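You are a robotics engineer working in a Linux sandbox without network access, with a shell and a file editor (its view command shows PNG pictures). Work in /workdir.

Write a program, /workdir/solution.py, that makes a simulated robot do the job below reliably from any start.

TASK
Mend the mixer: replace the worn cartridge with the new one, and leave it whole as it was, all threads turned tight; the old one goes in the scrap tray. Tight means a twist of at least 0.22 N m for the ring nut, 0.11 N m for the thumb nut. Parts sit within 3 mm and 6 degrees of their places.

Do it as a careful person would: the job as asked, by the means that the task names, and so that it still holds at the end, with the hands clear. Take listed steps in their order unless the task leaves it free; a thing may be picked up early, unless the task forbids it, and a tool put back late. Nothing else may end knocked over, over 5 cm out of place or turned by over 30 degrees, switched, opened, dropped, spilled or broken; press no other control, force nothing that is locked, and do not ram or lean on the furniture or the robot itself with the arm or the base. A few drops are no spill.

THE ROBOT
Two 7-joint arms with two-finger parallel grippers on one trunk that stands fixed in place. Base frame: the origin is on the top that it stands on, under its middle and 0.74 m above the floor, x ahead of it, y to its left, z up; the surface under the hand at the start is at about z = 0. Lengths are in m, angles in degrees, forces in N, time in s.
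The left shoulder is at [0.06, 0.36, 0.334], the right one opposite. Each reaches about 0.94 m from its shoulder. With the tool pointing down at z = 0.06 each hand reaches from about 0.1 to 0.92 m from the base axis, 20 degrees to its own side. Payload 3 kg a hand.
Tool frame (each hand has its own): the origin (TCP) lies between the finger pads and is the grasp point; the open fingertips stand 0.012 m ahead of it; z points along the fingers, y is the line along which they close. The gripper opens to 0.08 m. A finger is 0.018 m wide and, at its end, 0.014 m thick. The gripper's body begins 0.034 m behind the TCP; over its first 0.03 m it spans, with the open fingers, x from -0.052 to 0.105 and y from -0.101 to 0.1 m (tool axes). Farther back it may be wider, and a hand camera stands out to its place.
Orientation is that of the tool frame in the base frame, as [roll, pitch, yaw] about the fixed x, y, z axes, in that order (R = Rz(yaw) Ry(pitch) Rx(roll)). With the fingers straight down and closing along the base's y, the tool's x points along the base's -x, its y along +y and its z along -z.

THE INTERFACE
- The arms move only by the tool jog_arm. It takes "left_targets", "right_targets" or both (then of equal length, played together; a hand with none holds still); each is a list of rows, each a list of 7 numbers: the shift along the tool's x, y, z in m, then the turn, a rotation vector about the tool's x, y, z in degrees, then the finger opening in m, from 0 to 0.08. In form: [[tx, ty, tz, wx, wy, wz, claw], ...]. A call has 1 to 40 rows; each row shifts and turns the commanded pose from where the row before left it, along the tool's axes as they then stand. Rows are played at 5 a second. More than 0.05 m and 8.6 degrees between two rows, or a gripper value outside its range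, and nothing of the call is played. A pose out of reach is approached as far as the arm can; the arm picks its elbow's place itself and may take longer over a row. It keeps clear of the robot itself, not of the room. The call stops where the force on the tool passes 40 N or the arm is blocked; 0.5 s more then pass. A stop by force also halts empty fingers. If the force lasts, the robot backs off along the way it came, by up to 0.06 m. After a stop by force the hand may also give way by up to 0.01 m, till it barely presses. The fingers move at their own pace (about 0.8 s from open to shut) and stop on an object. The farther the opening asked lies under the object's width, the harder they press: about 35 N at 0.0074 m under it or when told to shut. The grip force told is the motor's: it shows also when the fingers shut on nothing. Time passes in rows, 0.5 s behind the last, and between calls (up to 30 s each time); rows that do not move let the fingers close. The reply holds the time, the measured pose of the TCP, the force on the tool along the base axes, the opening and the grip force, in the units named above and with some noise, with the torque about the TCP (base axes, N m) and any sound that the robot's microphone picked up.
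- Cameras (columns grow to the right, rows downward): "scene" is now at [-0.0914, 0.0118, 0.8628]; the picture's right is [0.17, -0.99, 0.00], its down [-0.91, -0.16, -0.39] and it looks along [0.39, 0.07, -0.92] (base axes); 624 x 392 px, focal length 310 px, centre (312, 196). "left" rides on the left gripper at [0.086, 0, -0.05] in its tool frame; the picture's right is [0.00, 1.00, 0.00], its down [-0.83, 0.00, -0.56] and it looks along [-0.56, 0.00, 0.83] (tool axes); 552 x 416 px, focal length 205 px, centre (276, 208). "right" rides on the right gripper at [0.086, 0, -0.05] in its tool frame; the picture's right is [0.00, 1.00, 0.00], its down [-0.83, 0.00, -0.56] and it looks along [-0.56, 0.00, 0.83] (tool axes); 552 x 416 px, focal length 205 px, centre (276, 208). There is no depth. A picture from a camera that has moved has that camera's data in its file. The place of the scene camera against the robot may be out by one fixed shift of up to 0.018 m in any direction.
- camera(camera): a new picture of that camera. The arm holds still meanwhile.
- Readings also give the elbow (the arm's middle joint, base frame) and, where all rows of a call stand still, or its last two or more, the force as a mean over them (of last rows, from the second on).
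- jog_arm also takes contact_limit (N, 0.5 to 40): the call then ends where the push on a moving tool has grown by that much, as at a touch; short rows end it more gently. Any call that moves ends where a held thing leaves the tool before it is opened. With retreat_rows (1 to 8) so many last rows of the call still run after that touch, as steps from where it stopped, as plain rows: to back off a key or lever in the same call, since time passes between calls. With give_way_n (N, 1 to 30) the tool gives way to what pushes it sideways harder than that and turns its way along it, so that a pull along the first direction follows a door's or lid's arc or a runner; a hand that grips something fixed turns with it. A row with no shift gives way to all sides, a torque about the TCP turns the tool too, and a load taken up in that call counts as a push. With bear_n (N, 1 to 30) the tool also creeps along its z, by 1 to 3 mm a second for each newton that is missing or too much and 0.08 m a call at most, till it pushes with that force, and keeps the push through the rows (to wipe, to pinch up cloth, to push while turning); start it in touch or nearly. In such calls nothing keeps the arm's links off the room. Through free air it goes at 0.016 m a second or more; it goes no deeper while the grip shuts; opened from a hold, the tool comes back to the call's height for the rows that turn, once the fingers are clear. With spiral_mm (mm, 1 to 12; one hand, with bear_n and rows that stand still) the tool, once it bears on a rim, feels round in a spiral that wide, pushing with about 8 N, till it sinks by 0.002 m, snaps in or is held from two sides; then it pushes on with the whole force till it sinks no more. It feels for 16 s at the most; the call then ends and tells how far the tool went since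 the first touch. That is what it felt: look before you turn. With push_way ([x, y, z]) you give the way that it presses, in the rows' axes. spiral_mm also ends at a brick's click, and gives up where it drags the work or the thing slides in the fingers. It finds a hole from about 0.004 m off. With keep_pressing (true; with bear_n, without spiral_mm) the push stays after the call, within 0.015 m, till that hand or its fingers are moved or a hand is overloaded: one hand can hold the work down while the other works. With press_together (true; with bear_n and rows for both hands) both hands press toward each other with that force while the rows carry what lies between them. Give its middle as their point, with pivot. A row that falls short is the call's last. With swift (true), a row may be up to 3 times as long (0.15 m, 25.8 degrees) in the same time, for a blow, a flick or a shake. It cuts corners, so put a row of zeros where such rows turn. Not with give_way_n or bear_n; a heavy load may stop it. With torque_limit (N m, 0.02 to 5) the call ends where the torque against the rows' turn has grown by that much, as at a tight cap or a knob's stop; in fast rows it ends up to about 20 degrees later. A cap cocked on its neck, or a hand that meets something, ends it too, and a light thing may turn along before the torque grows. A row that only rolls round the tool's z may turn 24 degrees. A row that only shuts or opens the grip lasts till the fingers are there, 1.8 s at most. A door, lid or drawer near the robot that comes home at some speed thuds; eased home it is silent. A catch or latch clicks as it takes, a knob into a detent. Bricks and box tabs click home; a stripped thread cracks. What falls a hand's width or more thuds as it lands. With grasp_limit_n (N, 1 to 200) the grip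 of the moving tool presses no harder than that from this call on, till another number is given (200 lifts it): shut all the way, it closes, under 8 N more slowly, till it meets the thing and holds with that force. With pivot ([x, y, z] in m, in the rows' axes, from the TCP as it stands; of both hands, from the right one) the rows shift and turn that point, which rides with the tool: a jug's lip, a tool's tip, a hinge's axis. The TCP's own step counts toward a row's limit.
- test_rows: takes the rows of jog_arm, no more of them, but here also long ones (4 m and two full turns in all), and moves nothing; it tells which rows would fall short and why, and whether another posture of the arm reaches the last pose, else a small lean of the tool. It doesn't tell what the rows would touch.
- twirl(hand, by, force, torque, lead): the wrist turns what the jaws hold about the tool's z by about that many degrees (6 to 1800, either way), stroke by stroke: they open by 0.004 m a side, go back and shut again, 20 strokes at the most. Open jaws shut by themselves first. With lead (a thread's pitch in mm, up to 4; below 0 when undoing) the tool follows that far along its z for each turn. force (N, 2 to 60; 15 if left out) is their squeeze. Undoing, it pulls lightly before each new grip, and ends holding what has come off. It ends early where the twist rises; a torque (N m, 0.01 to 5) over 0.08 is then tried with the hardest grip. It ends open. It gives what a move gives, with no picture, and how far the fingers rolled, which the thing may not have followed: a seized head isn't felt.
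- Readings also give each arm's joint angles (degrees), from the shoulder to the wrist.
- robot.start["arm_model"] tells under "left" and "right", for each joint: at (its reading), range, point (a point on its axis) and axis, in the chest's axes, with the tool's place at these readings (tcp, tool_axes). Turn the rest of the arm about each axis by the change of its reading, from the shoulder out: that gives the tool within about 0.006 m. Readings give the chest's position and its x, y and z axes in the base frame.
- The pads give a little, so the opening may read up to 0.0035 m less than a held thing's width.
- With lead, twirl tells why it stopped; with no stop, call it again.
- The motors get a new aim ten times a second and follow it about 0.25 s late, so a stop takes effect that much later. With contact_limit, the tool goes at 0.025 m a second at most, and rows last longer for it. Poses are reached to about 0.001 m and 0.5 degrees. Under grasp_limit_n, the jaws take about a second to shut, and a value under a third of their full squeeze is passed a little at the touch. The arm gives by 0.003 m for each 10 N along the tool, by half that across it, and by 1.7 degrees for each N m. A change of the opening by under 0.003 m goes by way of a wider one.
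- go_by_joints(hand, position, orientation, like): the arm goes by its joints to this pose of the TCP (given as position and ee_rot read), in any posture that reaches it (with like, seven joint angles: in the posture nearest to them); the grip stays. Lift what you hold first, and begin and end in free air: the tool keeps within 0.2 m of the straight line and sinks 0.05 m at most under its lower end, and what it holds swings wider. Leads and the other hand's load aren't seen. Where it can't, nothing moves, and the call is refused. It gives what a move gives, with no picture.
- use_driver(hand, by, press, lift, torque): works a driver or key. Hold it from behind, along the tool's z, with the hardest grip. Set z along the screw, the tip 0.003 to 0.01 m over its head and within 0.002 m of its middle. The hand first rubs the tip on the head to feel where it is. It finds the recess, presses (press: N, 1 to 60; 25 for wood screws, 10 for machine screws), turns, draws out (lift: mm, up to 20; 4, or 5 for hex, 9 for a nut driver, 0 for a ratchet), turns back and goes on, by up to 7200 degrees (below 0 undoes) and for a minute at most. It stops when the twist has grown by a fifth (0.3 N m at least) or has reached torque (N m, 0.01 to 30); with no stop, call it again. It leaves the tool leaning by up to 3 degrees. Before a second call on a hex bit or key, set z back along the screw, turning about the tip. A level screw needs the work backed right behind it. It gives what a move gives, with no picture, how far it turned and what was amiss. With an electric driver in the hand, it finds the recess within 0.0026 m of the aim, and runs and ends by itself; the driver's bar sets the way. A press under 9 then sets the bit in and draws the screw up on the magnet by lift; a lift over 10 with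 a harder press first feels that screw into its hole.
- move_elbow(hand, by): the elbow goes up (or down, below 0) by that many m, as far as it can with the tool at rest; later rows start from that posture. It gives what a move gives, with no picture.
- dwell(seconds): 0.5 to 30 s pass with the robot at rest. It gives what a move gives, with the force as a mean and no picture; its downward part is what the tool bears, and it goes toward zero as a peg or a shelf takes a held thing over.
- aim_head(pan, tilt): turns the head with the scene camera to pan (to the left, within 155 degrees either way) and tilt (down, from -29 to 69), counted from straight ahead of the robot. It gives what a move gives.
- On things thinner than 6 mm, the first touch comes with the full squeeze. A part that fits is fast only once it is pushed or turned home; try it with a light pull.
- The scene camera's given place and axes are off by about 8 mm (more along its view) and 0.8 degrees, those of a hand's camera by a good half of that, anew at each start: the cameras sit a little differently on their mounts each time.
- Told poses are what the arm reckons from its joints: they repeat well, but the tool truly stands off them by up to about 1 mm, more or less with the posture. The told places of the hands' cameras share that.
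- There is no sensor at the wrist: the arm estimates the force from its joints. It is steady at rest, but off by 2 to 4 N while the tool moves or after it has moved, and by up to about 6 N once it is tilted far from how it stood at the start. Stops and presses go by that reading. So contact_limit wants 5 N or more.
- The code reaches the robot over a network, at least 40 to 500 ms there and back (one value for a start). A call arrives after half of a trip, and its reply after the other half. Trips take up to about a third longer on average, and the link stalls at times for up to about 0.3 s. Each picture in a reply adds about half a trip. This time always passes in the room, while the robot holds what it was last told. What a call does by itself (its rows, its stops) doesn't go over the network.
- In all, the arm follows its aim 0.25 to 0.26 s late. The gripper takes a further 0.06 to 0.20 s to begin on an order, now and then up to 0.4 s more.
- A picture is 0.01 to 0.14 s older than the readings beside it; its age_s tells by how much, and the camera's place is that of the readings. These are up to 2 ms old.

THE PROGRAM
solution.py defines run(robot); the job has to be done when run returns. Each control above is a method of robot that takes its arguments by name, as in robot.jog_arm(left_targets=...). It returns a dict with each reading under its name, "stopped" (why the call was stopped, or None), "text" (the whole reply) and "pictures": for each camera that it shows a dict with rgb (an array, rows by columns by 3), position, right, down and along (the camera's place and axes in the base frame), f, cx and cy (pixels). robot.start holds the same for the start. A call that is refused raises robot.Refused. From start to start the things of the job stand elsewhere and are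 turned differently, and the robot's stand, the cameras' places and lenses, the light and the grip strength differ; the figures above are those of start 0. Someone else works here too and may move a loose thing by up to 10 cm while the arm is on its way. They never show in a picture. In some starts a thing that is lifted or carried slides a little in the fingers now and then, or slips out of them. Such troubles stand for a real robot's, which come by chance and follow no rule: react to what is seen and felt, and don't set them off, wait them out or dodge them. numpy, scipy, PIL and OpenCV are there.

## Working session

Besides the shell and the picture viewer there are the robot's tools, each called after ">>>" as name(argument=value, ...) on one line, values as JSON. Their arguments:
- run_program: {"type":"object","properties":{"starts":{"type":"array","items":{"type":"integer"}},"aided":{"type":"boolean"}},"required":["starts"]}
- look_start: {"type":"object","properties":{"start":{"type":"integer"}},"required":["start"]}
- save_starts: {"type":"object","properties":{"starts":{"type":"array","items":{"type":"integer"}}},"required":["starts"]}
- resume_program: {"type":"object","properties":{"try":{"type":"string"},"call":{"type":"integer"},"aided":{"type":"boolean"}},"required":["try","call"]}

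Start 0 reads:
time_s: 0.0
left_position: [0.4872, 0.354, 0.4352]
left_ee_rot: [180.0, 0.0, 180.0]
left_force: [0.0, 0.0, 0.0]
left_ft_torque: [0.0, 0.0, 0.0]
left_finger_gap: 0.0801
left_gripper_force: 0.1
left_joint angles: [3.0, -24.0, -1.9, 128.2, -0.8, 75.8, 1.5]
left_elbow: [0.0071, 0.3661, 0.6559]
right_position: [0.482, -0.0548, 0.3592]
right_ee_rot: [-180.0, 0.0, 180.0]
right_force: [0.0, 0.0, 0.0]
right_ft_torque: [0.0, 0.0, 0.0]
right_finger_gap: 0.0801
right_gripper_force: 0.0
right_joint angles: [70.3, -6.8, -33.2, 121.1, -4.2, 64.7, 39.0]
right_elbow: [0.113, -0.3459, 0.656]
chest position: [0.0001, 0.0001, 0.334]
chest axes: [[1.0, -0.0002, 0.0], [0.0002, 1.0, 0.0], [0.0, 0.0, 1.0]]
head pan, tilt: [9.8, 66.9]
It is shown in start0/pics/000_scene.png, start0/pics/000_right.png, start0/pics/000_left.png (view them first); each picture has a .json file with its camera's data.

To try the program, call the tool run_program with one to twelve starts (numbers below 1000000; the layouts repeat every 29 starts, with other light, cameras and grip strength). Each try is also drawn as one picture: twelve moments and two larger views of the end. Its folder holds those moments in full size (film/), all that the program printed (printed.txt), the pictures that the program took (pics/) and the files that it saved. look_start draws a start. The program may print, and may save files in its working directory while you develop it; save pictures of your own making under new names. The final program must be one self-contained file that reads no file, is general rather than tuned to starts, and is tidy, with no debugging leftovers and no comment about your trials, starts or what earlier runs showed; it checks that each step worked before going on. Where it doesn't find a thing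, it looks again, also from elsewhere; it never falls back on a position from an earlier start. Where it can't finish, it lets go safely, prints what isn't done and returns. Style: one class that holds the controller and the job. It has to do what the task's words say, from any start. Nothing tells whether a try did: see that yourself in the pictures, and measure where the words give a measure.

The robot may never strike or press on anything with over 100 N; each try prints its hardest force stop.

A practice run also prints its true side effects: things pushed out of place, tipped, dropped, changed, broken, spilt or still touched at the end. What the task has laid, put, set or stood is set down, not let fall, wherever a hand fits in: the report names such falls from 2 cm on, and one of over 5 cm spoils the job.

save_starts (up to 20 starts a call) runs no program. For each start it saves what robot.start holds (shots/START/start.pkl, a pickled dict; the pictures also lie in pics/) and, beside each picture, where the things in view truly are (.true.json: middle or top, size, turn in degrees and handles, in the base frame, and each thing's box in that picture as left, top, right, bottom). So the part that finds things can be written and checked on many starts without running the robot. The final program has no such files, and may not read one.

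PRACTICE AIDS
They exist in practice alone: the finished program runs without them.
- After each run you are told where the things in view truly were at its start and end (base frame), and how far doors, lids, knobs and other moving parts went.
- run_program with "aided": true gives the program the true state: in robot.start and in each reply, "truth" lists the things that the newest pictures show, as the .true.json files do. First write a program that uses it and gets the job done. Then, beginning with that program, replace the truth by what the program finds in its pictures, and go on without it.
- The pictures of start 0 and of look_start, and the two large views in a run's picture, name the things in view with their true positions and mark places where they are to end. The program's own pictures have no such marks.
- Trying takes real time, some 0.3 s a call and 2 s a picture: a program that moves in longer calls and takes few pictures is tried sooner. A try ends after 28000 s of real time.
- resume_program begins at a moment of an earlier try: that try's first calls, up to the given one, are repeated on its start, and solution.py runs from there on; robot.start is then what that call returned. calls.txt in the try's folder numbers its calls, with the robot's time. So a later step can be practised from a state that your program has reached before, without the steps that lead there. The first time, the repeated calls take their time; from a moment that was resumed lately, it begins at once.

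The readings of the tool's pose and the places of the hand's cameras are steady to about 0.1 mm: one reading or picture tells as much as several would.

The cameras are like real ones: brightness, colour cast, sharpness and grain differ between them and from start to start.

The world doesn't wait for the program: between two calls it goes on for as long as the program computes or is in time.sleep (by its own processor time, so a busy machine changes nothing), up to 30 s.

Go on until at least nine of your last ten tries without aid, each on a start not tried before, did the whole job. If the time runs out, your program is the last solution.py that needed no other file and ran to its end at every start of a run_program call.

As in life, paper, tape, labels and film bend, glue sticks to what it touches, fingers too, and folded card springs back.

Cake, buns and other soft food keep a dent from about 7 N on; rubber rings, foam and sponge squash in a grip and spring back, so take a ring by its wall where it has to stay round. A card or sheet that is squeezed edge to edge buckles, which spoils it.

```bash
cd /workdir; ls -laR . | head -50; cat start0/pics/*.json; nproc; free -g; python3 -c "import cv2, scipy, numpy; print(cv2.__version__, scipy.__version__, numpy.__version__)"; python3 --version
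```

```text
.:
total 16
drwxr-xr-x  4 agent agent 4096 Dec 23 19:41 .
drwxr-xr-x 22 root  root  4096 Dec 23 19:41 ..
drwxr-xr-x  2 agent agent 4096 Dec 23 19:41 pics
drwxr-xr-x  3 agent agent 4096 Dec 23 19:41 start0

./pics:
total 8
drwxr-xr-x 2 agent agent 4096 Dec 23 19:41 .
drwxr-xr-x 4 agent agent 4096 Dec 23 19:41 ..

./start0:
total 12
drwxr-xr-x 3 agent agent 4096 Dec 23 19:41 .
drwxr-xr-x 4 agent agent 4096 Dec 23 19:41 ..
drwxr-xr-x 2 agent agent 4096 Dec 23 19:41 pics

./start0/pics:
total 916
drwxr-xr-x 2 agent agent   4096 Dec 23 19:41 .
drwxr-xr-x 3 agent agent   4096 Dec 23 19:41 ..
-rw-r--r-- 1 agent agent    195 Jan  1  1970 000_left.json
-rw-r--r-- 1 agent agent 287255 Jan  1  1970 000_left.png
-rw-r--r-- 1 agent agent    193 Jan  1  1970 000_right.json
-rw-r--r-- 1 agent agent 293128 Jan  1  1970 000_right.png
-rw-r--r-- 1 agent agent    199 Jan  1  1970 000_scene.json
-rw-r--r-- 1 agent agent 331093 Jan  1  1970 000_scene.png
{"position": [0.4007, 0.3548, 0.4857], "right": [0.0001, 1.0, 0.0008], "down": [0.8275, -0.0006, 0.5615], "along": [0.5615, 0.0005, -0.8275], "f": 205.1, "cx": 276.0, "cy": 208.0, "age_s": 0.016}{"position": [0.3958, -0.0554, 0.4095], "right": [-0.0004, 1.0, 0.0006], "down": [0.8277, 0.0, 0.5611], "along": [0.5611, 0.0006, -0.8277], "f": 205.1, "cx": 276.0, "cy": 208.0, "age_s": 0.036}{"position": [-0.0914, 0.0118, 0.8628], "right": [0.1701, -0.9854, 0.0], "down": [-0.9062, -0.1564, -0.3929], "along": [0.3872, 0.0668, -0.9196], "f": 310.5, "cx": 312.0, "cy": 196.0, "age_s": 0.037}2
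               total        used        free      shared  buff/cache   available
Mem:               3           0           3           0           0           3
Swap:              0           0           0
4.12.0 1.16.1 2.3.5
Python 3.13.15
```

View /workdir/start0/pics/000_scene.png

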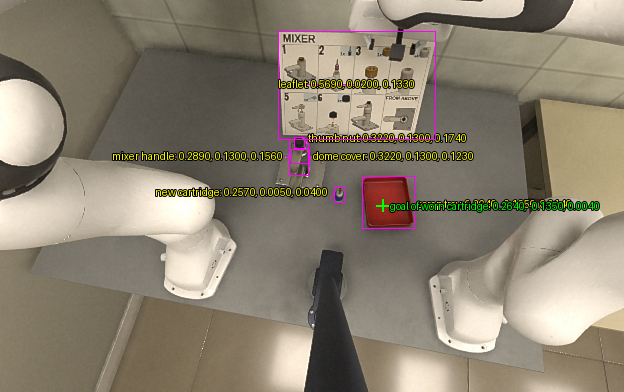

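View /workdir/start0/pics/000_right.png

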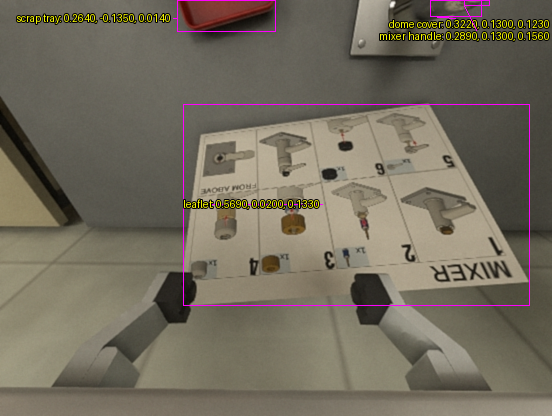

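View /workdir/start0/pics/000_left.png

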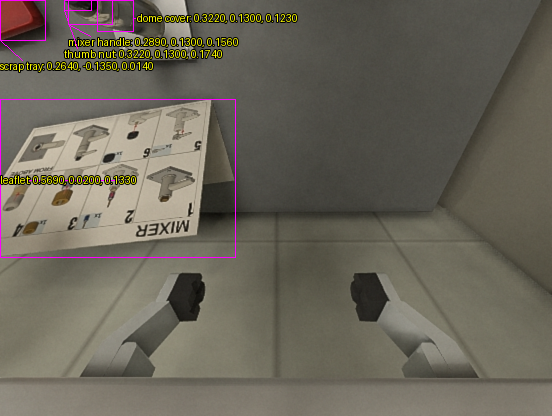

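>>> save_starts(starts=[0,1,2,3,4,5,6,7,8,9,10,11,12,13,14])

```text
shots/0: start.pkl, pics/000_scene.true.json, pics/000_right.true.json, pics/000_left.true.json
shots/1: start.pkl, pics/000_scene.true.json, pics/000_right.true.json, pics/000_left.true.json
shots/2: start.pkl, pics/000_scene.true.json, pics/000_right.true.json, pics/000_left.true.json
shots/3: start.pkl, pics/000_scene.true.json, pics/000_right.true.json, pics/000_left.true.json
shots/4: start.pkl, pics/000_scene.true.json, pics/000_right.true.json, pics/000_left.true.json
shots/5: start.pkl, pics/000_scene.true.json, pics/000_right.true.json, pics/000_left.true.json
shots/6: start.pkl, pics/000_scene.true.json, pics/000_right.true.json, pics/000_left.true.json
shots/7: start.pkl, pics/000_scene.true.json, pics/000_right.true.json, pics/000_left.true.json
shots/8: start.pkl, pics/000_scene.true.json, pics/000_right.true.json, pics/000_left.true.json
shots/9: start.pkl, pics/000_scene.true.json, pics/000_right.true.json, pics/000_left.true.json
shots/10: start.pkl, pics/000_scene.true.json, pics/000_right.true.json, pics/000_left.true.json
shots/11: start.pkl, pics/000_scene.true.json, pics/000_right.true.json, pics/000_left.true.json
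shots/12: start.pkl, pics/000_scene.true.json, pics/000_right.true.json, pics/000_left.true.json
shots/13: start.pkl, pics/000_scene.true.json, pics/000_right.true.json, pics/000_left.true.json
shots/14: start.pkl, pics/000_scene.true.json, pics/000_right.true.json, pics/000_left.true.json
```

>>> look_start(start=1)

```text
time_s: 0.0
left_position: [0.4829, 0.2392, 0.3411]
left_ee_rot: [-180.0, 0.0, 180.0]
left_force: [0.0, 0.0, 0.0]
left_ft_torque: [0.0, 0.0, 0.0]
left_finger_gap: 0.08
left_gripper_force: 0.0
left_joint angles: [6.5, -19.2, 8.8, 137.6, 3.3, 61.4, 13.2]
left_elbow: [0.0321, 0.35, 0.6591]
right_position: [0.5816, -0.117, 0.3433]
right_ee_rot: [-180.0, 0.0, 180.0]
right_force: [0.0, 0.0, 0.0]
right_ft_torque: [0.0, 0.0, 0.0]
right_finger_gap: 0.08
right_gripper_force: 0.1
right_joint angles: [20.2, 4.2, 4.9, 111.5, -0.4, 64.2, 25.3]
right_elbow: [0.1559, -0.3171, 0.6429]
chest position: [-0.0, -0.0, 0.3339]
chest axes: [[1.0, 0.0, 0.0], [0.0, 1.0, 0.0], [0.0, 0.0, 1.0]]
head pan, tilt: [6.2, 59.2]
pictures: runs/002_start1/pics/000_scene.png, runs/002_start1/pics/000_right.png, runs/002_start1/pics/000_left.png
```

```bash
cd /workdir; cat shots/0/pics/000_scene.true.json; echo; python3 -c "
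import pickle
s=pickle.load(open('shots/0/start.pkl','rb'))
for k,v in s.items():
    if k=='pictures':
        for c,p in v.items(): print(c,{a:(b if a!='rgb' else b.shape) for a,b in p.items()})
    else: print(k,':',v)
"
```

```text
{"time_s": 0.0, "things": [{"name": "new cartridge", "centre": [0.257, 0.005, 0.04], "size": [0.025, 0.025, 0.079], "yaw": 62.0, "tilt": 0, "foot_top_z": [0.0, 0.079], "box": [334, 187, 344, 202]}, {"name": "dome cover", "centre": [0.322, 0.13, 0.123], "size": [0.048, 0.048, 0.036], "yaw": -90.0, "tilt": 0, "foot_top_z": [0.105, 0.141], "box": [291, 149, 309, 163]}, {"name": "mixer handle", "centre": [0.289, 0.13, 0.156], "size": [0.043, 0.109, 0.026], "yaw": -90.0, "tilt": 0, "foot_top_z": [0.143, 0.169], "box": [289, 139, 308, 175]}, {"name": "thumb nut", "centre": [0.322, 0.13, 0.174], "size": [0.025, 0.025, 0.017], "yaw": -90.0, "tilt": 0, "foot_top_z": [0.165, 0.182], "box": [294, 137, 304, 148]}, {"name": "scrap", "top": [0.264, -0.135, 0.004], "size": [0.124, 0.144], "yaw": -78.0}, {"name": "leaflet", "centre": [0.569, 0.02, 0.133], "size": [0.42, 0.193, 0.265], "yaw": -82.0, "tilt": 0, "foot_top_z": [0.0, 0.265], "box": [278, 31, 435, 139]}, {"name": "scrap tray", "centre": [0.264, -0.135, 0.014], "size": [0.13, 0.15, 0.028], "yaw": -78.0, "tilt": 0, "foot_top_z": [0.0, 0.028], "box": [362, 176, 414, 228]}]}
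stopped : None
text : time_s: 0.0
left_position: [0.4872, 0.354, 0.4352]
left_ee_rot: [180.0, 0.0, 180.0]
left_force: [0.0, 0.0, 0.0]
left_ft_torque: [0.0, 0.0, 0.0]
left_finger_gap: 0.0801
left_gripper_force: 0.1
left_joint angles: [3.0, -24.0, -1.9, 128.2, -0.8, 75.8, 1.5]
left_elbow: [0.0071, 0.3661, 0.6559]
right_position: [0.482, -0.0548, 0.3592]
right_ee_rot: [-180.0, 0.0, 180.0]
right_force: [0.0, 0.0, 0.0]
right_ft_torque: [0.0, 0.0, 0.0]
right_finger_gap: 0.0801
right_gripper_force: 0.0
right_joint angles: [70.3, -6.8, -33.2, 121.1, -4.2, 64.7, 39.0]
right_elbow: [0.113, -0.3459, 0.656]
chest position: [0.0001, 0.0001, 0.334]
chest axes: [[1.0, -0.0002, 0.0], [0.0002, 1.0, 0.0], [0.0, 0.0, 1.0]]
head pan, tilt: [9.8, 66.9]
time_s : 0.0
left_position : [0.4872, 0.354, 0.4352]
left_ee_rot : [180.0, 0.0, 180.0]
left_force : [0.0, 0.0, 0.0]
left_ft_torque : [0.0, 0.0, 0.0]
left_finger_gap : 0.0801
left_gripper_force : 0.1
left_joint angles : [3.0, -24.0, -1.9, 128.2, -0.8, 75.8, 1.5]
left_elbow : [0.0071, 0.3661, 0.6559]
right_position : [0.482, -0.0548, 0.3592]
right_ee_rot : [-180.0, 0.0, 180.0]
right_force : [0.0, 0.0, 0.0]
right_ft_torque : [0.0, 0.0, 0.0]
right_finger_gap : 0.0801
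right_gripper_force : 0.0
right_joint angles : [70.3, -6.8, -33.2, 121.1, -4.2, 64.7, 39.0]
right_elbow : [0.113, -0.3459, 0.656]
chest position : [0.0001, 0.0001, 0.334]
chest axes : [[1.0, -0.0002, 0.0], [0.0002, 1.0, 0.0], [0.0, 0.0, 1.0]]
head pan, tilt : [9.8, 66.9]
scene {'position': array([-0.0914,  0.0118,  0.8628]), 'right': array([ 0.1701, -0.9854,  0.    ]), 'down': array([-0.9062, -0.1564, -0.3929]), 'along': array([ 0.3872,  0.0668, -0.9196]), 'f': 310.5, 'cx': 312.0, 'cy': 196.0, 'age_s': 0.037, 'rgb': (392, 624, 3)}
right {'position': array([ 0.3958, -0.0554,  0.4095]), 'right': array([-4.e-04,  1.e+00,  6.e-04]), 'down': array([0.8277, 0.    , 0.5611]), 'along': array([ 5.611e-01,  6.000e-04, -8.277e-01]), 'f': 205.1, 'cx': 276.0, 'cy': 208.0, 'age_s': 0.036, 'rgb': (416, 552, 3)}
left {'position': array([0.4007, 0.3548, 0.4857]), 'right': array([1.e-04, 1.e+00, 8.e-04]), 'down': array([ 8.275e-01, -6.000e-04,  5.615e-01]), 'along': array([ 5.615e-01,  5.000e-04, -8.275e-01]), 'f': 205.1, 'cx': 276.0, 'cy': 208.0, 'age_s': 0.016, 'rgb': (416, 552, 3)}
arm_model : {'left': {'at': [3.01, -24.04, -1.88, 128.21, -0.78, 75.81, 1.48], 'range': [[-164.0, 164.0], [-99.0, 99.0], [-164.0, 164.0], [6.0, 174.0], [-164.0, 164.0], [-33.0, 179.0], [-209.0, 119.0]], 'point': [[0.06, 0.36, 0.0], [0.06, 0.36, 0.0], [-0.0686, 0.3668, 0.2886], [0.0068, 0.3655, 0.3222], [0.3992, 0.3565, 0.3081], [0.3992, 0.3565, 0.3081], [0.4872, 0.3542, 0.2011]], 'axis': [[0.0, 0.0, -1.0], [0.0524, 0.9986, 0.0], [0.4068, -0.0214, -0.9133], [0.0224, 0.9997, -0.0134], [-0.9692, 0.025, 0.245], [0.0258, 0.9997, -0.0002], [-0.0002, 0.0002, 1.0]], 'slides': [False, False, False, False, False, False, False], 'tcp': [0.4872, 0.3542, 0.1011], 'tool_axes': [[-1.0, -0.0001, -0.0002], [-0.0001, 1.0, -0.0002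], [0.0002, -0.0002, -1.0]]}, 'right': {'at': [70.26, -6.84, -33.18, 121.07, -4.15, 64.75, 39.01], 'range': [[-164.0, 164.0], [-99.0, 99.0], [-164.0, 164.0], [6.0, 174.0], [-164.0, 164.0], [-33.0, 179.0], [-209.0, 119.0]], 'point': [[0.06, -0.36, 0.0], [0.06, -0.36, 0.0], [0.0473, -0.3954, 0.3138], [0.1129, -0.3462, 0.322], [0.4137, -0.11, 0.2325], [0.4137, -0.11, 0.2325], [0.482, -0.0546, 0.1254]], 'axis': [[0.0, 0.0, 1.0], [-0.9412, 0.3378, 0.0], [-0.0403, -0.1122, 0.9929], [-0.6042, 0.7941, 0.0652], [0.7024, 0.5695, -0.427], [-0.6299, 0.7767, -0.0002], [-0.0002, -0.0004, -1.0]], 'slides': [False, False, False, False, False, False, False], 'tcp': [0.482, -0.0546, 0.0254], 'tool_axes': [[-1.0, -0.0005, 0.0002], [-0.0005, 1.0, -0.0004], [-0.0002, -0.0004, -1.0]]}}
```

View /workdir/runs/002_start1/pics/000_scene.png

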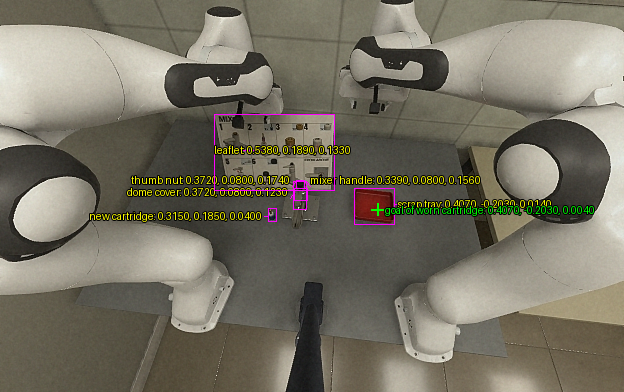

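>>> save_starts(starts=[15,16,17,18,19,20,21,22,23,24,25,26,27,28])

```text
shots/15: start.pkl, pics/000_scene.true.json, pics/000_right.true.json, pics/000_left.true.json
shots/16: start.pkl, pics/000_scene.true.json, pics/000_right.true.json, pics/000_left.true.json
shots/17: start.pkl, pics/000_scene.true.json, pics/000_right.true.json, pics/000_left.true.json
shots/18: start.pkl, pics/000_scene.true.json, pics/000_right.true.json, pics/000_left.true.json
shots/19: start.pkl, pics/000_scene.true.json, pics/000_right.true.json, pics/000_left.true.json
shots/20: start.pkl, pics/000_scene.true.json, pics/000_right.true.json, pics/000_left.true.json
shots/21: start.pkl, pics/000_scene.true.json, pics/000_right.true.json, pics/000_left.true.json
shots/22: start.pkl, pics/000_scene.true.json, pics/000_right.true.json, pics/000_left.true.json
shots/23: start.pkl, pics/000_scene.true.json, pics/000_right.true.json, pics/000_left.true.json
shots/24: start.pkl, pics/000_scene.true.json, pics/000_right.true.json, pics/000_left.true.json
shots/25: start.pkl, pics/000_scene.true.json, pics/000_right.true.json, pics/000_left.true.json
shots/26: start.pkl, pics/000_scene.true.json, pics/000_right.true.json, pics/000_left.true.json
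shots/27: start.pkl, pics/000_scene.true.json, pics/000_right.true.json, pics/000_left.true.json
shots/28: start.pkl, pics/000_scene.true.json, pics/000_right.true.json, pics/000_left.true.json
```

```bash
cd /workdir; cat > tab.py <<'E'
import json,pickle,glob
for s in range(29):
    try: d=json.load(open(f'shots/{s}/pics/000_scene.true.json'))
    except: continue
    st=pickle.load(open(f'shots/{s}/start.pkl','rb'))
    print(s, 'L',st['left_position'],'R',st['right_position'],st['head pan, tilt'],st['chest position'], st['pictures']['scene']['position'],st['pictures']['scene']['f'],st['pictures']['left']['f'])
    for t in d['things']:
        if t['name']=='scrap': continue
        print('    ',t['name'],t.get('centre',t.get('top')),t['size'],t['yaw'],t.get('foot_top_z'))
E
python3 tab.py
```

```text
0 L [0.4872, 0.354, 0.4352] R [0.482, -0.0548, 0.3592] [9.8, 66.9] [0.0001, 0.0001, 0.334] [-0.0914  0.0118  0.8628] 310.5 205.1
     new cartridge [0.257, 0.005, 0.04] [0.025, 0.025, 0.079] 62.0 [0.0, 0.079]
     dome cover [0.322, 0.13, 0.123] [0.048, 0.048, 0.036] -90.0 [0.105, 0.141]
     mixer handle [0.289, 0.13, 0.156] [0.043, 0.109, 0.026] -90.0 [0.143, 0.169]
     thumb nut [0.322, 0.13, 0.174] [0.025, 0.025, 0.017] -90.0 [0.165, 0.182]
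     leaflet [0.569, 0.02, 0.133] [0.42, 0.193, 0.265] -82.0 [0.0, 0.265]
     scrap tray [0.264, -0.135, 0.014] [0.13, 0.15, 0.028] -78.0 [0.0, 0.028]
1 L [0.4829, 0.2392, 0.3411] R [0.5816, -0.117, 0.3433] [6.2, 59.2] [-0.0, -0.0, 0.3339] [-0.0784  0.0089  0.873 ] 246.9 205.1
     new cartridge [0.315, 0.185, 0.04] [0.025, 0.025, 0.079] 5.0 [0.0, 0.079]
     dome cover [0.372, 0.08, 0.123] [0.048, 0.048, 0.036] -90.0 [0.105, 0.141]
     mixer handle [0.339, 0.08, 0.156] [0.043, 0.109, 0.026] -90.0 [0.143, 0.169]
     thumb nut [0.372, 0.08, 0.174] [0.025, 0.025, 0.017] -90.0 [0.165, 0.182]
     leaflet [0.538, 0.189, 0.133] [0.42, 0.193, 0.265] -83.0 [0.0, 0.265]
     scrap tray [0.407, -0.203, 0.014] [0.13, 0.15, 0.028] 179.0 [0.0, 0.028]
2 L [0.3507, 0.5026, 0.3831] R [0.5653, 0.027, 0.4405] [22.2, 66.9] [0.0001, -0.0, 0.3339] [-0.0957  0.0263  0.8629] 291.4 205.1
     new cartridge [0.283, 0.123, 0.04] [0.025, 0.025, 0.079] 86.0 [0.0, 0.079]
     dome cover [0.322, 0.23, 0.123] [0.048, 0.048, 0.036] -90.0 [0.105, 0.141]
     mixer handle [0.289, 0.23, 0.156] [0.043, 0.109, 0.026] -90.0 [0.143, 0.169]
     thumb nut [0.322, 0.23, 0.174] [0.025, 0.025, 0.017] -90.0 [0.165, 0.182]
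     leaflet [0.541, 0.289, 0.133] [0.42, 0.193, 0.265] -84.0 [0.0, 0.265]
3 L [0.4222, 0.4035, 0.3649] R [0.6373, -0.0264, 0.3457] [1.6, 62.8] [-0.0, 0.0001, 0.3339] [-0.0836  0.0021  0.868 ] 254.7 205.1
     new cartridge [0.423, 0.04, 0.04] [0.025, 0.025, 0.079] -84.0 [0.0, 0.079]
     dome cover [0.322, 0.18, 0.123] [0.048, 0.048, 0.036] -90.0 [0.105, 0.141]
     mixer handle [0.289, 0.18, 0.156] [0.043, 0.109, 0.026] -90.0 [0.143, 0.169]
     thumb nut [0.322, 0.18, 0.174] [0.025, 0.025, 0.017] -90.0 [0.165, 0.182]
     leaflet [0.553, 0.307, 0.133] [0.42, 0.193, 0.265] -102.0 [0.0, 0.265]
4 L [0.4861, 0.4633, 0.3384] R [0.5969, 0.0118, 0.3839] [12.3, 63.9] [-0.0002, 0.0, 0.334] [-0.0871  0.0159  0.8667] 242.3 205.1
     new cartridge [0.219, 0.066, 0.04] [0.025, 0.025, 0.079] 121.0 [0.0, 0.079]
     dome cover [0.322, 0.18, 0.123] [0.048, 0.048, 0.036] -90.0 [0.105, 0.141]
     mixer handle [0.289, 0.18, 0.156] [0.043, 0.109, 0.026] -90.0 [0.143, 0.169]
     thumb nut [0.322, 0.18, 0.174] [0.025, 0.025, 0.017] -90.0 [0.165, 0.182]
     leaflet [0.569, 0.089, 0.133] [0.42, 0.193, 0.265] -80.0 [0.0, 0.265]
5 L [0.427, 0.4453, 0.3857] R [0.5986, -0.0003, 0.4223] [11.4, 65.9] [0.0, 0.0, 0.3341] [-0.0902  0.014   0.8641] 317.1 205.1
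     new cartridge [0.337, 0.073, 0.04] [0.025, 0.025, 0.079] 30.0 [0.0, 0.079]
     dome cover [0.372, 0.18, 0.123] [0.048, 0.048, 0.036] -90.0 [0.105, 0.141]
     mixer handle [0.339, 0.18, 0.156] [0.043, 0.109, 0.026] -90.0 [0.143, 0.169]
     thumb nut [0.372, 0.18, 0.174] [0.025, 0.025, 0.017] -90.0 [0.165, 0.182]
     leaflet [0.6, 0.193, 0.133] [0.42, 0.193, 0.265] -92.0 [0.0, 0.265]
6 L [0.4657, 0.2764, 0.4186] R [0.5748, -0.1519, 0.4425] [-15.8, 65.8] [0.0, 0.0, 0.3339] [-0.0914 -0.0193  0.8641] 304.4 205.1
     new cartridge [0.285, 0.158, 0.04] [0.025, 0.025, 0.079] -177.0 [0.0, 0.079]
     dome cover [0.372, 0.08, 0.123] [0.048, 0.048, 0.036] -90.0 [0.105, 0.141]
     mixer handle [0.339, 0.08, 0.156] [0.043, 0.109, 0.026] -90.0 [0.143, 0.169]
     thumb nut [0.372, 0.08, 0.174] [0.025, 0.025, 0.017] -90.0 [0.165, 0.182]
     leaflet [0.645, 0.169, 0.133] [0.42, 0.193, 0.265] -93.0 [0.0, 0.265]
7 L [0.5421, 0.362, 0.4124] R [0.5502, -0.118, 0.399] [-13.9, 65.2] [0.0, -0.0001, 0.334] [-0.0898 -0.0174  0.8649] 237.4 205.1
     new cartridge [0.439, -0.051, 0.04] [0.025, 0.025, 0.079] 99.0 [0.0, 0.079]
     dome cover [0.372, 0.08, 0.123] [0.048, 0.048, 0.036] -90.0 [0.105, 0.141]
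     mixer handle [0.339, 0.08, 0.156] [0.043, 0.109, 0.026] -90.0 [0.143, 0.169]
     thumb nut [0.372, 0.08, 0.174] [0.025, 0.025, 0.017] -90.0 [0.165, 0.182]
     leaflet [0.634, -0.009, 0.133] [0.42, 0.193, 0.265] -82.0 [0.0, 0.265]
8 L [0.4539, 0.2612, 0.422] R [0.6412, -0.192, 0.3395] [-0.1, 65.6] [0.0, 0.0002, 0.334] [-8.820e-02 -1.000e-04  8.645e-01] 245.7 205.1
     new cartridge [0.474, 0.044, 0.04] [0.025, 0.025, 0.079] 83.0 [0.0, 0.079]
     dome cover [0.372, 0.08, 0.123] [0.048, 0.048, 0.036] -90.0 [0.105, 0.141]
     mixer handle [0.339, 0.08, 0.156] [0.043, 0.109, 0.026] -90.0 [0.143, 0.169]
     thumb nut [0.372, 0.08, 0.174] [0.025, 0.025, 0.017] -90.0 [0.165, 0.182]
     leaflet [0.641, 0.091, 0.133] [0.42, 0.193, 0.265] -96.0 [0.0, 0.265]
9 L [0.4171, 0.3084, 0.3715] R [0.4815, -0.0592, 0.3976] [-0.2, 64.2] [-0.0001, 0.0001, 0.334] [-8.600e-02 -3.000e-04  8.662e-01] 234.4 205.1
     new cartridge [0.181, 0.039, 0.04] [0.025, 0.025, 0.079] 35.0 [0.0, 0.079]
     dome cover [0.322, 0.13, 0.123] [0.048, 0.048, 0.036] -90.0 [0.105, 0.141]
     mixer handle [0.289, 0.13, 0.156] [0.043, 0.109, 0.026] -90.0 [0.143, 0.169]
     thumb nut [0.322, 0.13, 0.174] [0.025, 0.025, 0.017] -90.0 [0.165, 0.182]
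     leaflet [0.571, 0.266, 0.133] [0.42, 0.193, 0.265] -84.0 [0.0, 0.265]
     scrap tray [0.425, -0.103, 0.014] [0.13, 0.15, 0.028] -100.0 [0.0, 0.028]
10 L [0.5106, 0.3838, 0.3673] R [0.5099, -0.0747, 0.3782] [-10.7, 59.8] [0.0, -0.0, 0.3339] [-0.0802 -0.0151  0.8722] 281.6 205.1
     new cartridge [0.364, -0.004, 0.04] [0.025, 0.025, 0.079] -109.0 [0.0, 0.079]
     dome cover [0.372, 0.18, 0.123] [0.048, 0.048, 0.036] -90.0 [0.105, 0.141]
     mixer handle [0.339, 0.18, 0.156] [0.043, 0.109, 0.026] -90.0 [0.143, 0.169]
     thumb nut [0.372, 0.18, 0.174] [0.025, 0.025, 0.017] -90.0 [0.165, 0.182]
     leaflet [0.597, 0.243, 0.133] [0.42, 0.193, 0.265] -92.0 [0.0, 0.265]
11 L [0.4603, 0.5105, 0.3408] R [0.5586, -0.0256, 0.4035] [-1.3, 64.9] [-0.0001, 0.0001, 0.334] [-0.087  -0.0016  0.8654] 268.9 205.1
     new cartridge [0.334, -0.001, 0.04] [0.025, 0.025, 0.079] 127.0 [0.0, 0.079]
     dome cover [0.322, 0.18, 0.123] [0.048, 0.048, 0.036] -90.0 [0.105, 0.141]
     mixer handle [0.289, 0.18, 0.156] [0.043, 0.109, 0.026] -90.0 [0.143, 0.169]
     thumb nut [0.322, 0.18, 0.174] [0.025, 0.025, 0.017] -90.0 [0.165, 0.182]
     leaflet [0.573, 0.154, 0.133] [0.42, 0.193, 0.265] -100.0 [0.0, 0.265]
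12 L [0.487, 0.3793, 0.3921] R [0.4826, -0.0431, 0.4043] [-14.6, 64.8] [-0.0001, 0.0002, 0.334] [-0.0893 -0.0184  0.8654] 251.2 205.1
     new cartridge [0.354, -0.01, 0.04] [0.025, 0.025, 0.079] 168.0 [0.0, 0.079]
     dome cover [0.372, 0.18, 0.123] [0.048, 0.048, 0.036] -90.0 [0.105, 0.141]
     mixer handle [0.339, 0.18, 0.156] [0.043, 0.109, 0.026] -90.0 [0.143, 0.169]
     thumb nut [0.372, 0.18, 0.174] [0.025, 0.025, 0.017] -90.0 [0.165, 0.182]
     leaflet [0.614, 0.088, 0.133] [0.42, 0.193, 0.265] -99.0 [0.0, 0.265]
13 L [0.4223, 0.4914, 0.3993] R [0.4844, 0.0008, 0.3691] [5.4, 65.0] [0.0, 0.0002, 0.334] [-0.0875  0.0069  0.8652] 305.3 205.1
     new cartridge [0.197, 0.091, 0.04] [0.025, 0.025, 0.079] -84.0 [0.0, 0.079]
     dome cover [0.322, 0.23, 0.123] [0.048, 0.048, 0.036] -90.0 [0.105, 0.141]
     mixer handle [0.289, 0.23, 0.156] [0.043, 0.109, 0.026] -90.0 [0.143, 0.169]
     thumb nut [0.322, 0.23, 0.174] [0.025, 0.025, 0.017] -90.0 [0.165, 0.182]
     leaflet [0.562, 0.349, 0.133] [0.42, 0.193, 0.265] -93.0 [0.0, 0.265]
     scrap tray [0.352, -0.011, 0.014] [0.13, 0.15, 0.028] 167.0 [0.0, 0.028]
14 L [0.5158, 0.3832, 0.4323] R [0.555, -0.0721, 0.3544] [8.3, 62.0] [0.0001, -0.0001, 0.334] [-0.0832  0.0112  0.8691] 259.3 205.1
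     new cartridge [0.362, 0.006, 0.04] [0.025, 0.025, 0.079] 154.0 [0.0, 0.079]
     dome cover [0.322, 0.13, 0.123] [0.048, 0.048, 0.036] -90.0 [0.105, 0.141]
     mixer handle [0.289, 0.13, 0.156] [0.043, 0.109, 0.026] -90.0 [0.143, 0.169]
     thumb nut [0.322, 0.13, 0.174] [0.025, 0.025, 0.017] -90.0 [0.165, 0.182]
     scrap tray [0.414, -0.147, 0.014] [0.13, 0.15, 0.028] -95.0 [0.0, 0.028]
     leaflet [0.565, 0.237, 0.133] [0.42, 0.193, 0.265] -94.0 [0.0, 0.265]
15 L [0.3753, 0.491, 0.412] R [0.5575, 0.0474, 0.358] [15.7, 64.3] [-0.0001, 0.0001, 0.334] [-0.0888  0.02    0.8661] 287.5 205.1
     new cartridge [0.131, 0.122, 0.04] [0.025, 0.025, 0.079] 62.0 [0.0, 0.079]
     dome cover [0.372, 0.23, 0.123] [0.048, 0.048, 0.036] -90.0 [0.105, 0.141]
     mixer handle [0.339, 0.23, 0.156] [0.043, 0.109, 0.026] -90.0 [0.143, 0.169]
     thumb nut [0.372, 0.23, 0.174] [0.025, 0.025, 0.017] -90.0 [0.165, 0.182]
     scrap tray [0.475, -0.042, 0.014] [0.13, 0.15, 0.028] -83.0 [0.0, 0.028]
     leaflet [0.603, 0.359, 0.133] [0.42, 0.193, 0.265] -86.0 [0.0, 0.265]
16 L [0.4457, 0.4203, 0.3923] R [0.636, -0.0429, 0.3918] [17.1, 66.6] [0.0, 0.0001, 0.334] [-0.093   0.0206  0.8632] 309.9 205.1
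     new cartridge [0.17, 0.009, 0.04] [0.025, 0.025, 0.079] -126.0 [0.0, 0.079]
     dome cover [0.322, 0.13, 0.123] [0.048, 0.048, 0.036] -90.0 [0.105, 0.141]
     mixer handle [0.289, 0.13, 0.156] [0.043, 0.109, 0.026] -90.0 [0.143, 0.169]
     thumb nut [0.322, 0.13, 0.174] [0.025, 0.025, 0.017] -90.0 [0.165, 0.182]
     leaflet [0.599, 0.026, 0.133] [0.42, 0.193, 0.265] -96.0 [0.0, 0.265]
17 L [0.4193, 0.3494, 0.4382] R [0.4793, -0.0753, 0.414] [2.9, 62.8] [-0.0, 0.0001, 0.3339] [-0.0837  0.0039  0.8681] 267.1 205.1
     new cartridge [0.222, -0.006, 0.04] [0.025, 0.025, 0.079] 119.0 [0.0, 0.079]
     dome cover [0.372, 0.18, 0.123] [0.048, 0.048, 0.036] -90.0 [0.105, 0.141]
     mixer handle [0.339, 0.18, 0.156] [0.043, 0.109, 0.026] -90.0 [0.143, 0.169]
     thumb nut [0.372, 0.18, 0.174] [0.025, 0.025, 0.017] -90.0 [0.165, 0.182]
     leaflet [0.621, 0.31, 0.133] [0.42, 0.193, 0.265] -77.0 [0.0, 0.265]
     scrap tray [0.427, -0.19, 0.014] [0.13, 0.15, 0.028] -113.0 [0.0, 0.028]
18 L [0.4095, 0.4354, 0.4274] R [0.6153, -0.0213, 0.3537] [4.4, 64.9] [-0.0001, -0.0, 0.3341] [-0.0873  0.0056  0.8653] 260.9 205.1
     new cartridge [0.238, 0.106, 0.04] [0.025, 0.025, 0.079] -157.0 [0.0, 0.079]
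     dome cover [0.372, 0.18, 0.123] [0.048, 0.048, 0.036] -90.0 [0.105, 0.141]
     mixer handle [0.339, 0.18, 0.156] [0.043, 0.109, 0.026] -90.0 [0.143, 0.169]
     thumb nut [0.372, 0.18, 0.174] [0.025, 0.025, 0.017] -90.0 [0.165, 0.182]
     leaflet [0.581, 0.267, 0.133] [0.42, 0.193, 0.265] -89.0 [0.0, 0.265]
19 L [0.41, 0.5298, 0.406] R [0.4839, 0.0383, 0.3778] [11.8, 65.2] [0.0001, -0.0001, 0.3341] [-0.0892  0.0149  0.8649] 312.3 205.1
     new cartridge [0.249, 0.033, 0.04] [0.025, 0.025, 0.079] -144.0 [0.0, 0.079]
     dome cover [0.272, 0.18, 0.123] [0.048, 0.048, 0.036] -90.0 [0.105, 0.141]
     mixer handle [0.239, 0.18, 0.156] [0.043, 0.109, 0.026] -90.0 [0.143, 0.169]
     thumb nut [0.272, 0.18, 0.174] [0.025, 0.025, 0.017] -90.0 [0.165, 0.182]
     leaflet [0.472, 0.297, 0.133] [0.42, 0.193, 0.265] -95.0 [0.0, 0.265]
20 L [0.4447, 0.4157, 0.4269] R [0.4829, -0.0468, 0.3978] [-12.5, 67.6] [0.0, -0.0, 0.3341] [-0.0933 -0.0147  0.8619] 234.5 205.1
     new cartridge [0.112, 0.021, 0.04] [0.025, 0.025, 0.079] -38.0 [0.0, 0.079]
     dome cover [0.322, 0.18, 0.123] [0.048, 0.048, 0.036] -90.0 [0.105, 0.141]
     mixer handle [0.289, 0.18, 0.156] [0.043, 0.109, 0.026] -90.0 [0.143, 0.169]
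     thumb nut [0.322, 0.18, 0.174] [0.025, 0.025, 0.017] -90.0 [0.165, 0.182]
     leaflet [0.551, 0.172, 0.133] [0.42, 0.193, 0.265] -104.0 [0.0, 0.265]
21 L [0.4518, 0.3558, 0.3632] R [0.5498, -0.0712, 0.3849] [-16.5, 67.5] [0.0001, -0.0, 0.3341] [-0.0944 -0.0194  0.8621] 237.5 205.1
     new cartridge [0.355, 0.004, 0.04] [0.025, 0.025, 0.079] -77.0 [0.0, 0.079]
     dome cover [0.372, 0.13, 0.123] [0.048, 0.048, 0.036] -90.0 [0.105, 0.141]
     mixer handle [0.339, 0.13, 0.156] [0.043, 0.109, 0.026] -90.0 [0.143, 0.169]
     thumb nut [0.372, 0.13, 0.174] [0.025, 0.025, 0.017] -90.0 [0.165, 0.182]
     leaflet [0.572, 0.165, 0.133] [0.42, 0.193, 0.265] -85.0 [0.0, 0.265]
22 L [0.5108, 0.2697, 0.3781] R [0.5796, -0.1552, 0.4081] [-7.1, 62.3] [0.0, 0.0001, 0.3341] [-0.0833 -0.0096  0.8688] 273.5 205.1
     new cartridge [0.241, -0.083, 0.04] [0.025, 0.025, 0.079] -13.0 [0.0, 0.079]
     dome cover [0.372, 0.08, 0.123] [0.048, 0.048, 0.036] -90.0 [0.105, 0.141]
     mixer handle [0.339, 0.08, 0.156] [0.043, 0.109, 0.026] -90.0 [0.143, 0.169]
     thumb nut [0.372, 0.08, 0.174] [0.025, 0.025, 0.017] -90.0 [0.165, 0.182]
     leaflet [0.647, 0.063, 0.133] [0.42, 0.193, 0.265] -84.0 [0.0, 0.265]
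     scrap tray [0.43, -0.105, 0.014] [0.13, 0.15, 0.028] -14.0 [0.0, 0.028]
23 L [0.3787, 0.4121, 0.4049] R [0.5386, 0.0123, 0.3344] [9.1, 63.6] [-0.0, 0.0001, 0.3342] [-0.086   0.0119  0.8669] 270.8 205.1
     new cartridge [0.194, 0.011, 0.04] [0.025, 0.025, 0.079] -60.0 [0.0, 0.079]
     dome cover [0.372, 0.18, 0.123] [0.048, 0.048, 0.036] -90.0 [0.105, 0.141]
     mixer handle [0.339, 0.18, 0.156] [0.043, 0.109, 0.026] -90.0 [0.143, 0.169]
     thumb nut [0.372, 0.18, 0.174] [0.025, 0.025, 0.017] -90.0 [0.165, 0.182]
     scrap tray [0.414, -0.09, 0.014] [0.13, 0.15, 0.028] -89.0 [0.0, 0.028]
     leaflet [0.589, 0.333, 0.133] [0.42, 0.193, 0.265] -81.0 [0.0, 0.265]
24 L [0.5374, 0.3299, 0.4017] R [0.5106, -0.1975, 0.4223] [-17.8, 61.2] [0.0, -0.0, 0.334] [-0.0848 -0.0242  0.8702] 247.2 205.1
     new cartridge [0.306, 0.14, 0.04] [0.025, 0.025, 0.079] -77.0 [0.0, 0.079]
     dome cover [0.322, 0.03, 0.123] [0.048, 0.048, 0.036] -90.0 [0.105, 0.141]
     mixer handle [0.289, 0.03, 0.156] [0.043, 0.109, 0.026] -90.0 [0.143, 0.169]
     thumb nut [0.322, 0.03, 0.174] [0.025, 0.025, 0.017] -90.0 [0.165, 0.182]
     leaflet [0.584, 0.023, 0.133] [0.42, 0.193, 0.265] -92.0 [0.0, 0.265]
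25 L [0.4798, 0.4955, 0.3418] R [0.5545, 0.047, 0.3368] [11.9, 65.5] [-0.0002, -0.0001, 0.3339] [-0.0897  0.0149  0.8646] 314.1 205.1
     new cartridge [0.355, 0.268, 0.04] [0.025, 0.025, 0.079] -151.0 [0.0, 0.079]
     dome cover [0.272, 0.23, 0.123] [0.048, 0.048, 0.036] -90.0 [0.105, 0.141]
     mixer handle [0.239, 0.23, 0.156] [0.043, 0.109, 0.026] -90.0 [0.143, 0.169]
     thumb nut [0.272, 0.23, 0.174] [0.025, 0.025, 0.017] -90.0 [0.165, 0.182]
     leaflet [0.529, 0.222, 0.133] [0.42, 0.193, 0.265] -98.0 [0.0, 0.265]
26 L [0.5091, 0.2216, 0.3906] R [0.5154, -0.2131, 0.3523] [-5.4, 60.9] [0.0001, -0.0, 0.334] [-0.0808 -0.0075  0.8706] 289.2 205.1
     new cartridge [0.421, -0.126, 0.04] [0.025, 0.025, 0.079] 168.0 [0.0, 0.079]
     dome cover [0.372, 0.08, 0.123] [0.048, 0.048, 0.036] -90.0 [0.105, 0.141]
     mixer handle [0.339, 0.08, 0.156] [0.043, 0.109, 0.026] -90.0 [0.143, 0.169]
     thumb nut [0.372, 0.08, 0.174] [0.025, 0.025, 0.017] -90.0 [0.165, 0.182]
     leaflet [0.63, -0.003, 0.133] [0.42, 0.193, 0.265] -94.0 [0.0, 0.265]
     scrap tray [0.406, -0.296, 0.014] [0.13, 0.15, 0.028] -67.0 [0.0, 0.028]
27 L [0.4883, 0.4612, 0.3569] R [0.4818, -0.0581, 0.4117] [3.1, 60.9] [-0.0, 0.0, 0.3341] [-0.0807  0.0043  0.8706] 319.7 205.1
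     new cartridge [0.335, 0.052, 0.04] [0.025, 0.025, 0.079] 101.0 [0.0, 0.079]
     dome cover [0.372, 0.18, 0.123] [0.048, 0.048, 0.036] -90.0 [0.105, 0.141]
     mixer handle [0.339, 0.18, 0.156] [0.043, 0.109, 0.026] -90.0 [0.143, 0.169]
     thumb nut [0.372, 0.18, 0.174] [0.025, 0.025, 0.017] -90.0 [0.165, 0.182]
     leaflet [0.657, 0.291, 0.133] [0.42, 0.193, 0.265] -86.0 [0.0, 0.265]
     scrap tray [0.382, -0.144, 0.014] [0.13, 0.15, 0.028] -109.0 [0.0, 0.028]
28 L [0.4437, 0.4768, 0.4336] R [0.4832, -0.042, 0.369] [-5.5, 65.7] [0.0002, 0.0, 0.3341] [-0.0888 -0.0069  0.8642] 310.9 205.1
     new cartridge [0.423, 0.073, 0.04] [0.025, 0.025, 0.079] -20.0 [0.0, 0.079]
     dome cover [0.372, 0.18, 0.123] [0.048, 0.048, 0.036] -90.0 [0.105, 0.141]
     mixer handle [0.339, 0.18, 0.156] [0.043, 0.109, 0.026] -90.0 [0.143, 0.169]
     thumb nut [0.372, 0.18, 0.174] [0.025, 0.025, 0.017] -90.0 [0.165, 0.182]
     leaflet [0.561, 0.175, 0.133] [0.42, 0.193, 0.265] -92.0 [0.0, 0.265]
     scrap tray [0.274, -0.047, 0.014] [0.13, 0.15, 0.028] -152.0 [0.0, 0.028]
```

```bash
cd /workdir; cat > mont.py <<'E'
import sys,cv2,numpy as np
def mont(files,out,cols=3,scale=1.0,labels=None):
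    ims=[cv2.imread(f) if isinstance(f,str) else f for f in files]
    ims=[cv2.resize(i,None,fx=scale,fy=scale,interpolation=cv2.INTER_CUBIC if scale>1 else cv2.INTER_AREA) for i in ims]
    h=max(i.shape[0] for i in ims);w=max(i.shape[1] for i in ims)
    rows=(len(ims)+cols-1)//cols
    M=np.zeros((rows*h,cols*w,3),np.uint8)
    for k,i in enumerate(ims):
        r,c=divmod(k,cols);M[r*h:r*h+i.shape[0],c*w:c*w+i.shape[1]]=i
        if labels: cv2.putText(M,str(labels[k]),(c*w+4,r*h+16),0,0.55,(0,255,255),1,cv2.LINE_AA)
    cv2.imwrite(out,M)
if __name__=='__main__':
    mont(sys.argv[4:],sys.argv[1],int(sys.argv[2]),float(sys.argv[3]),[f.split('/')[-1][:-4] for f in sys.argv[4:]])
E
python3 -c "
from mont import *
mont([f'shots/{s}/pics/000_scene.png' for s in range(2,14)],'pics/m1.png',3,1,list(range(2,14)))
mont([f'shots/{s}/pics/000_scene.png' for s in range(14,29)],'pics/m2.png',3,1,list(range(14,29)))
"
```

```text
(no output)
```

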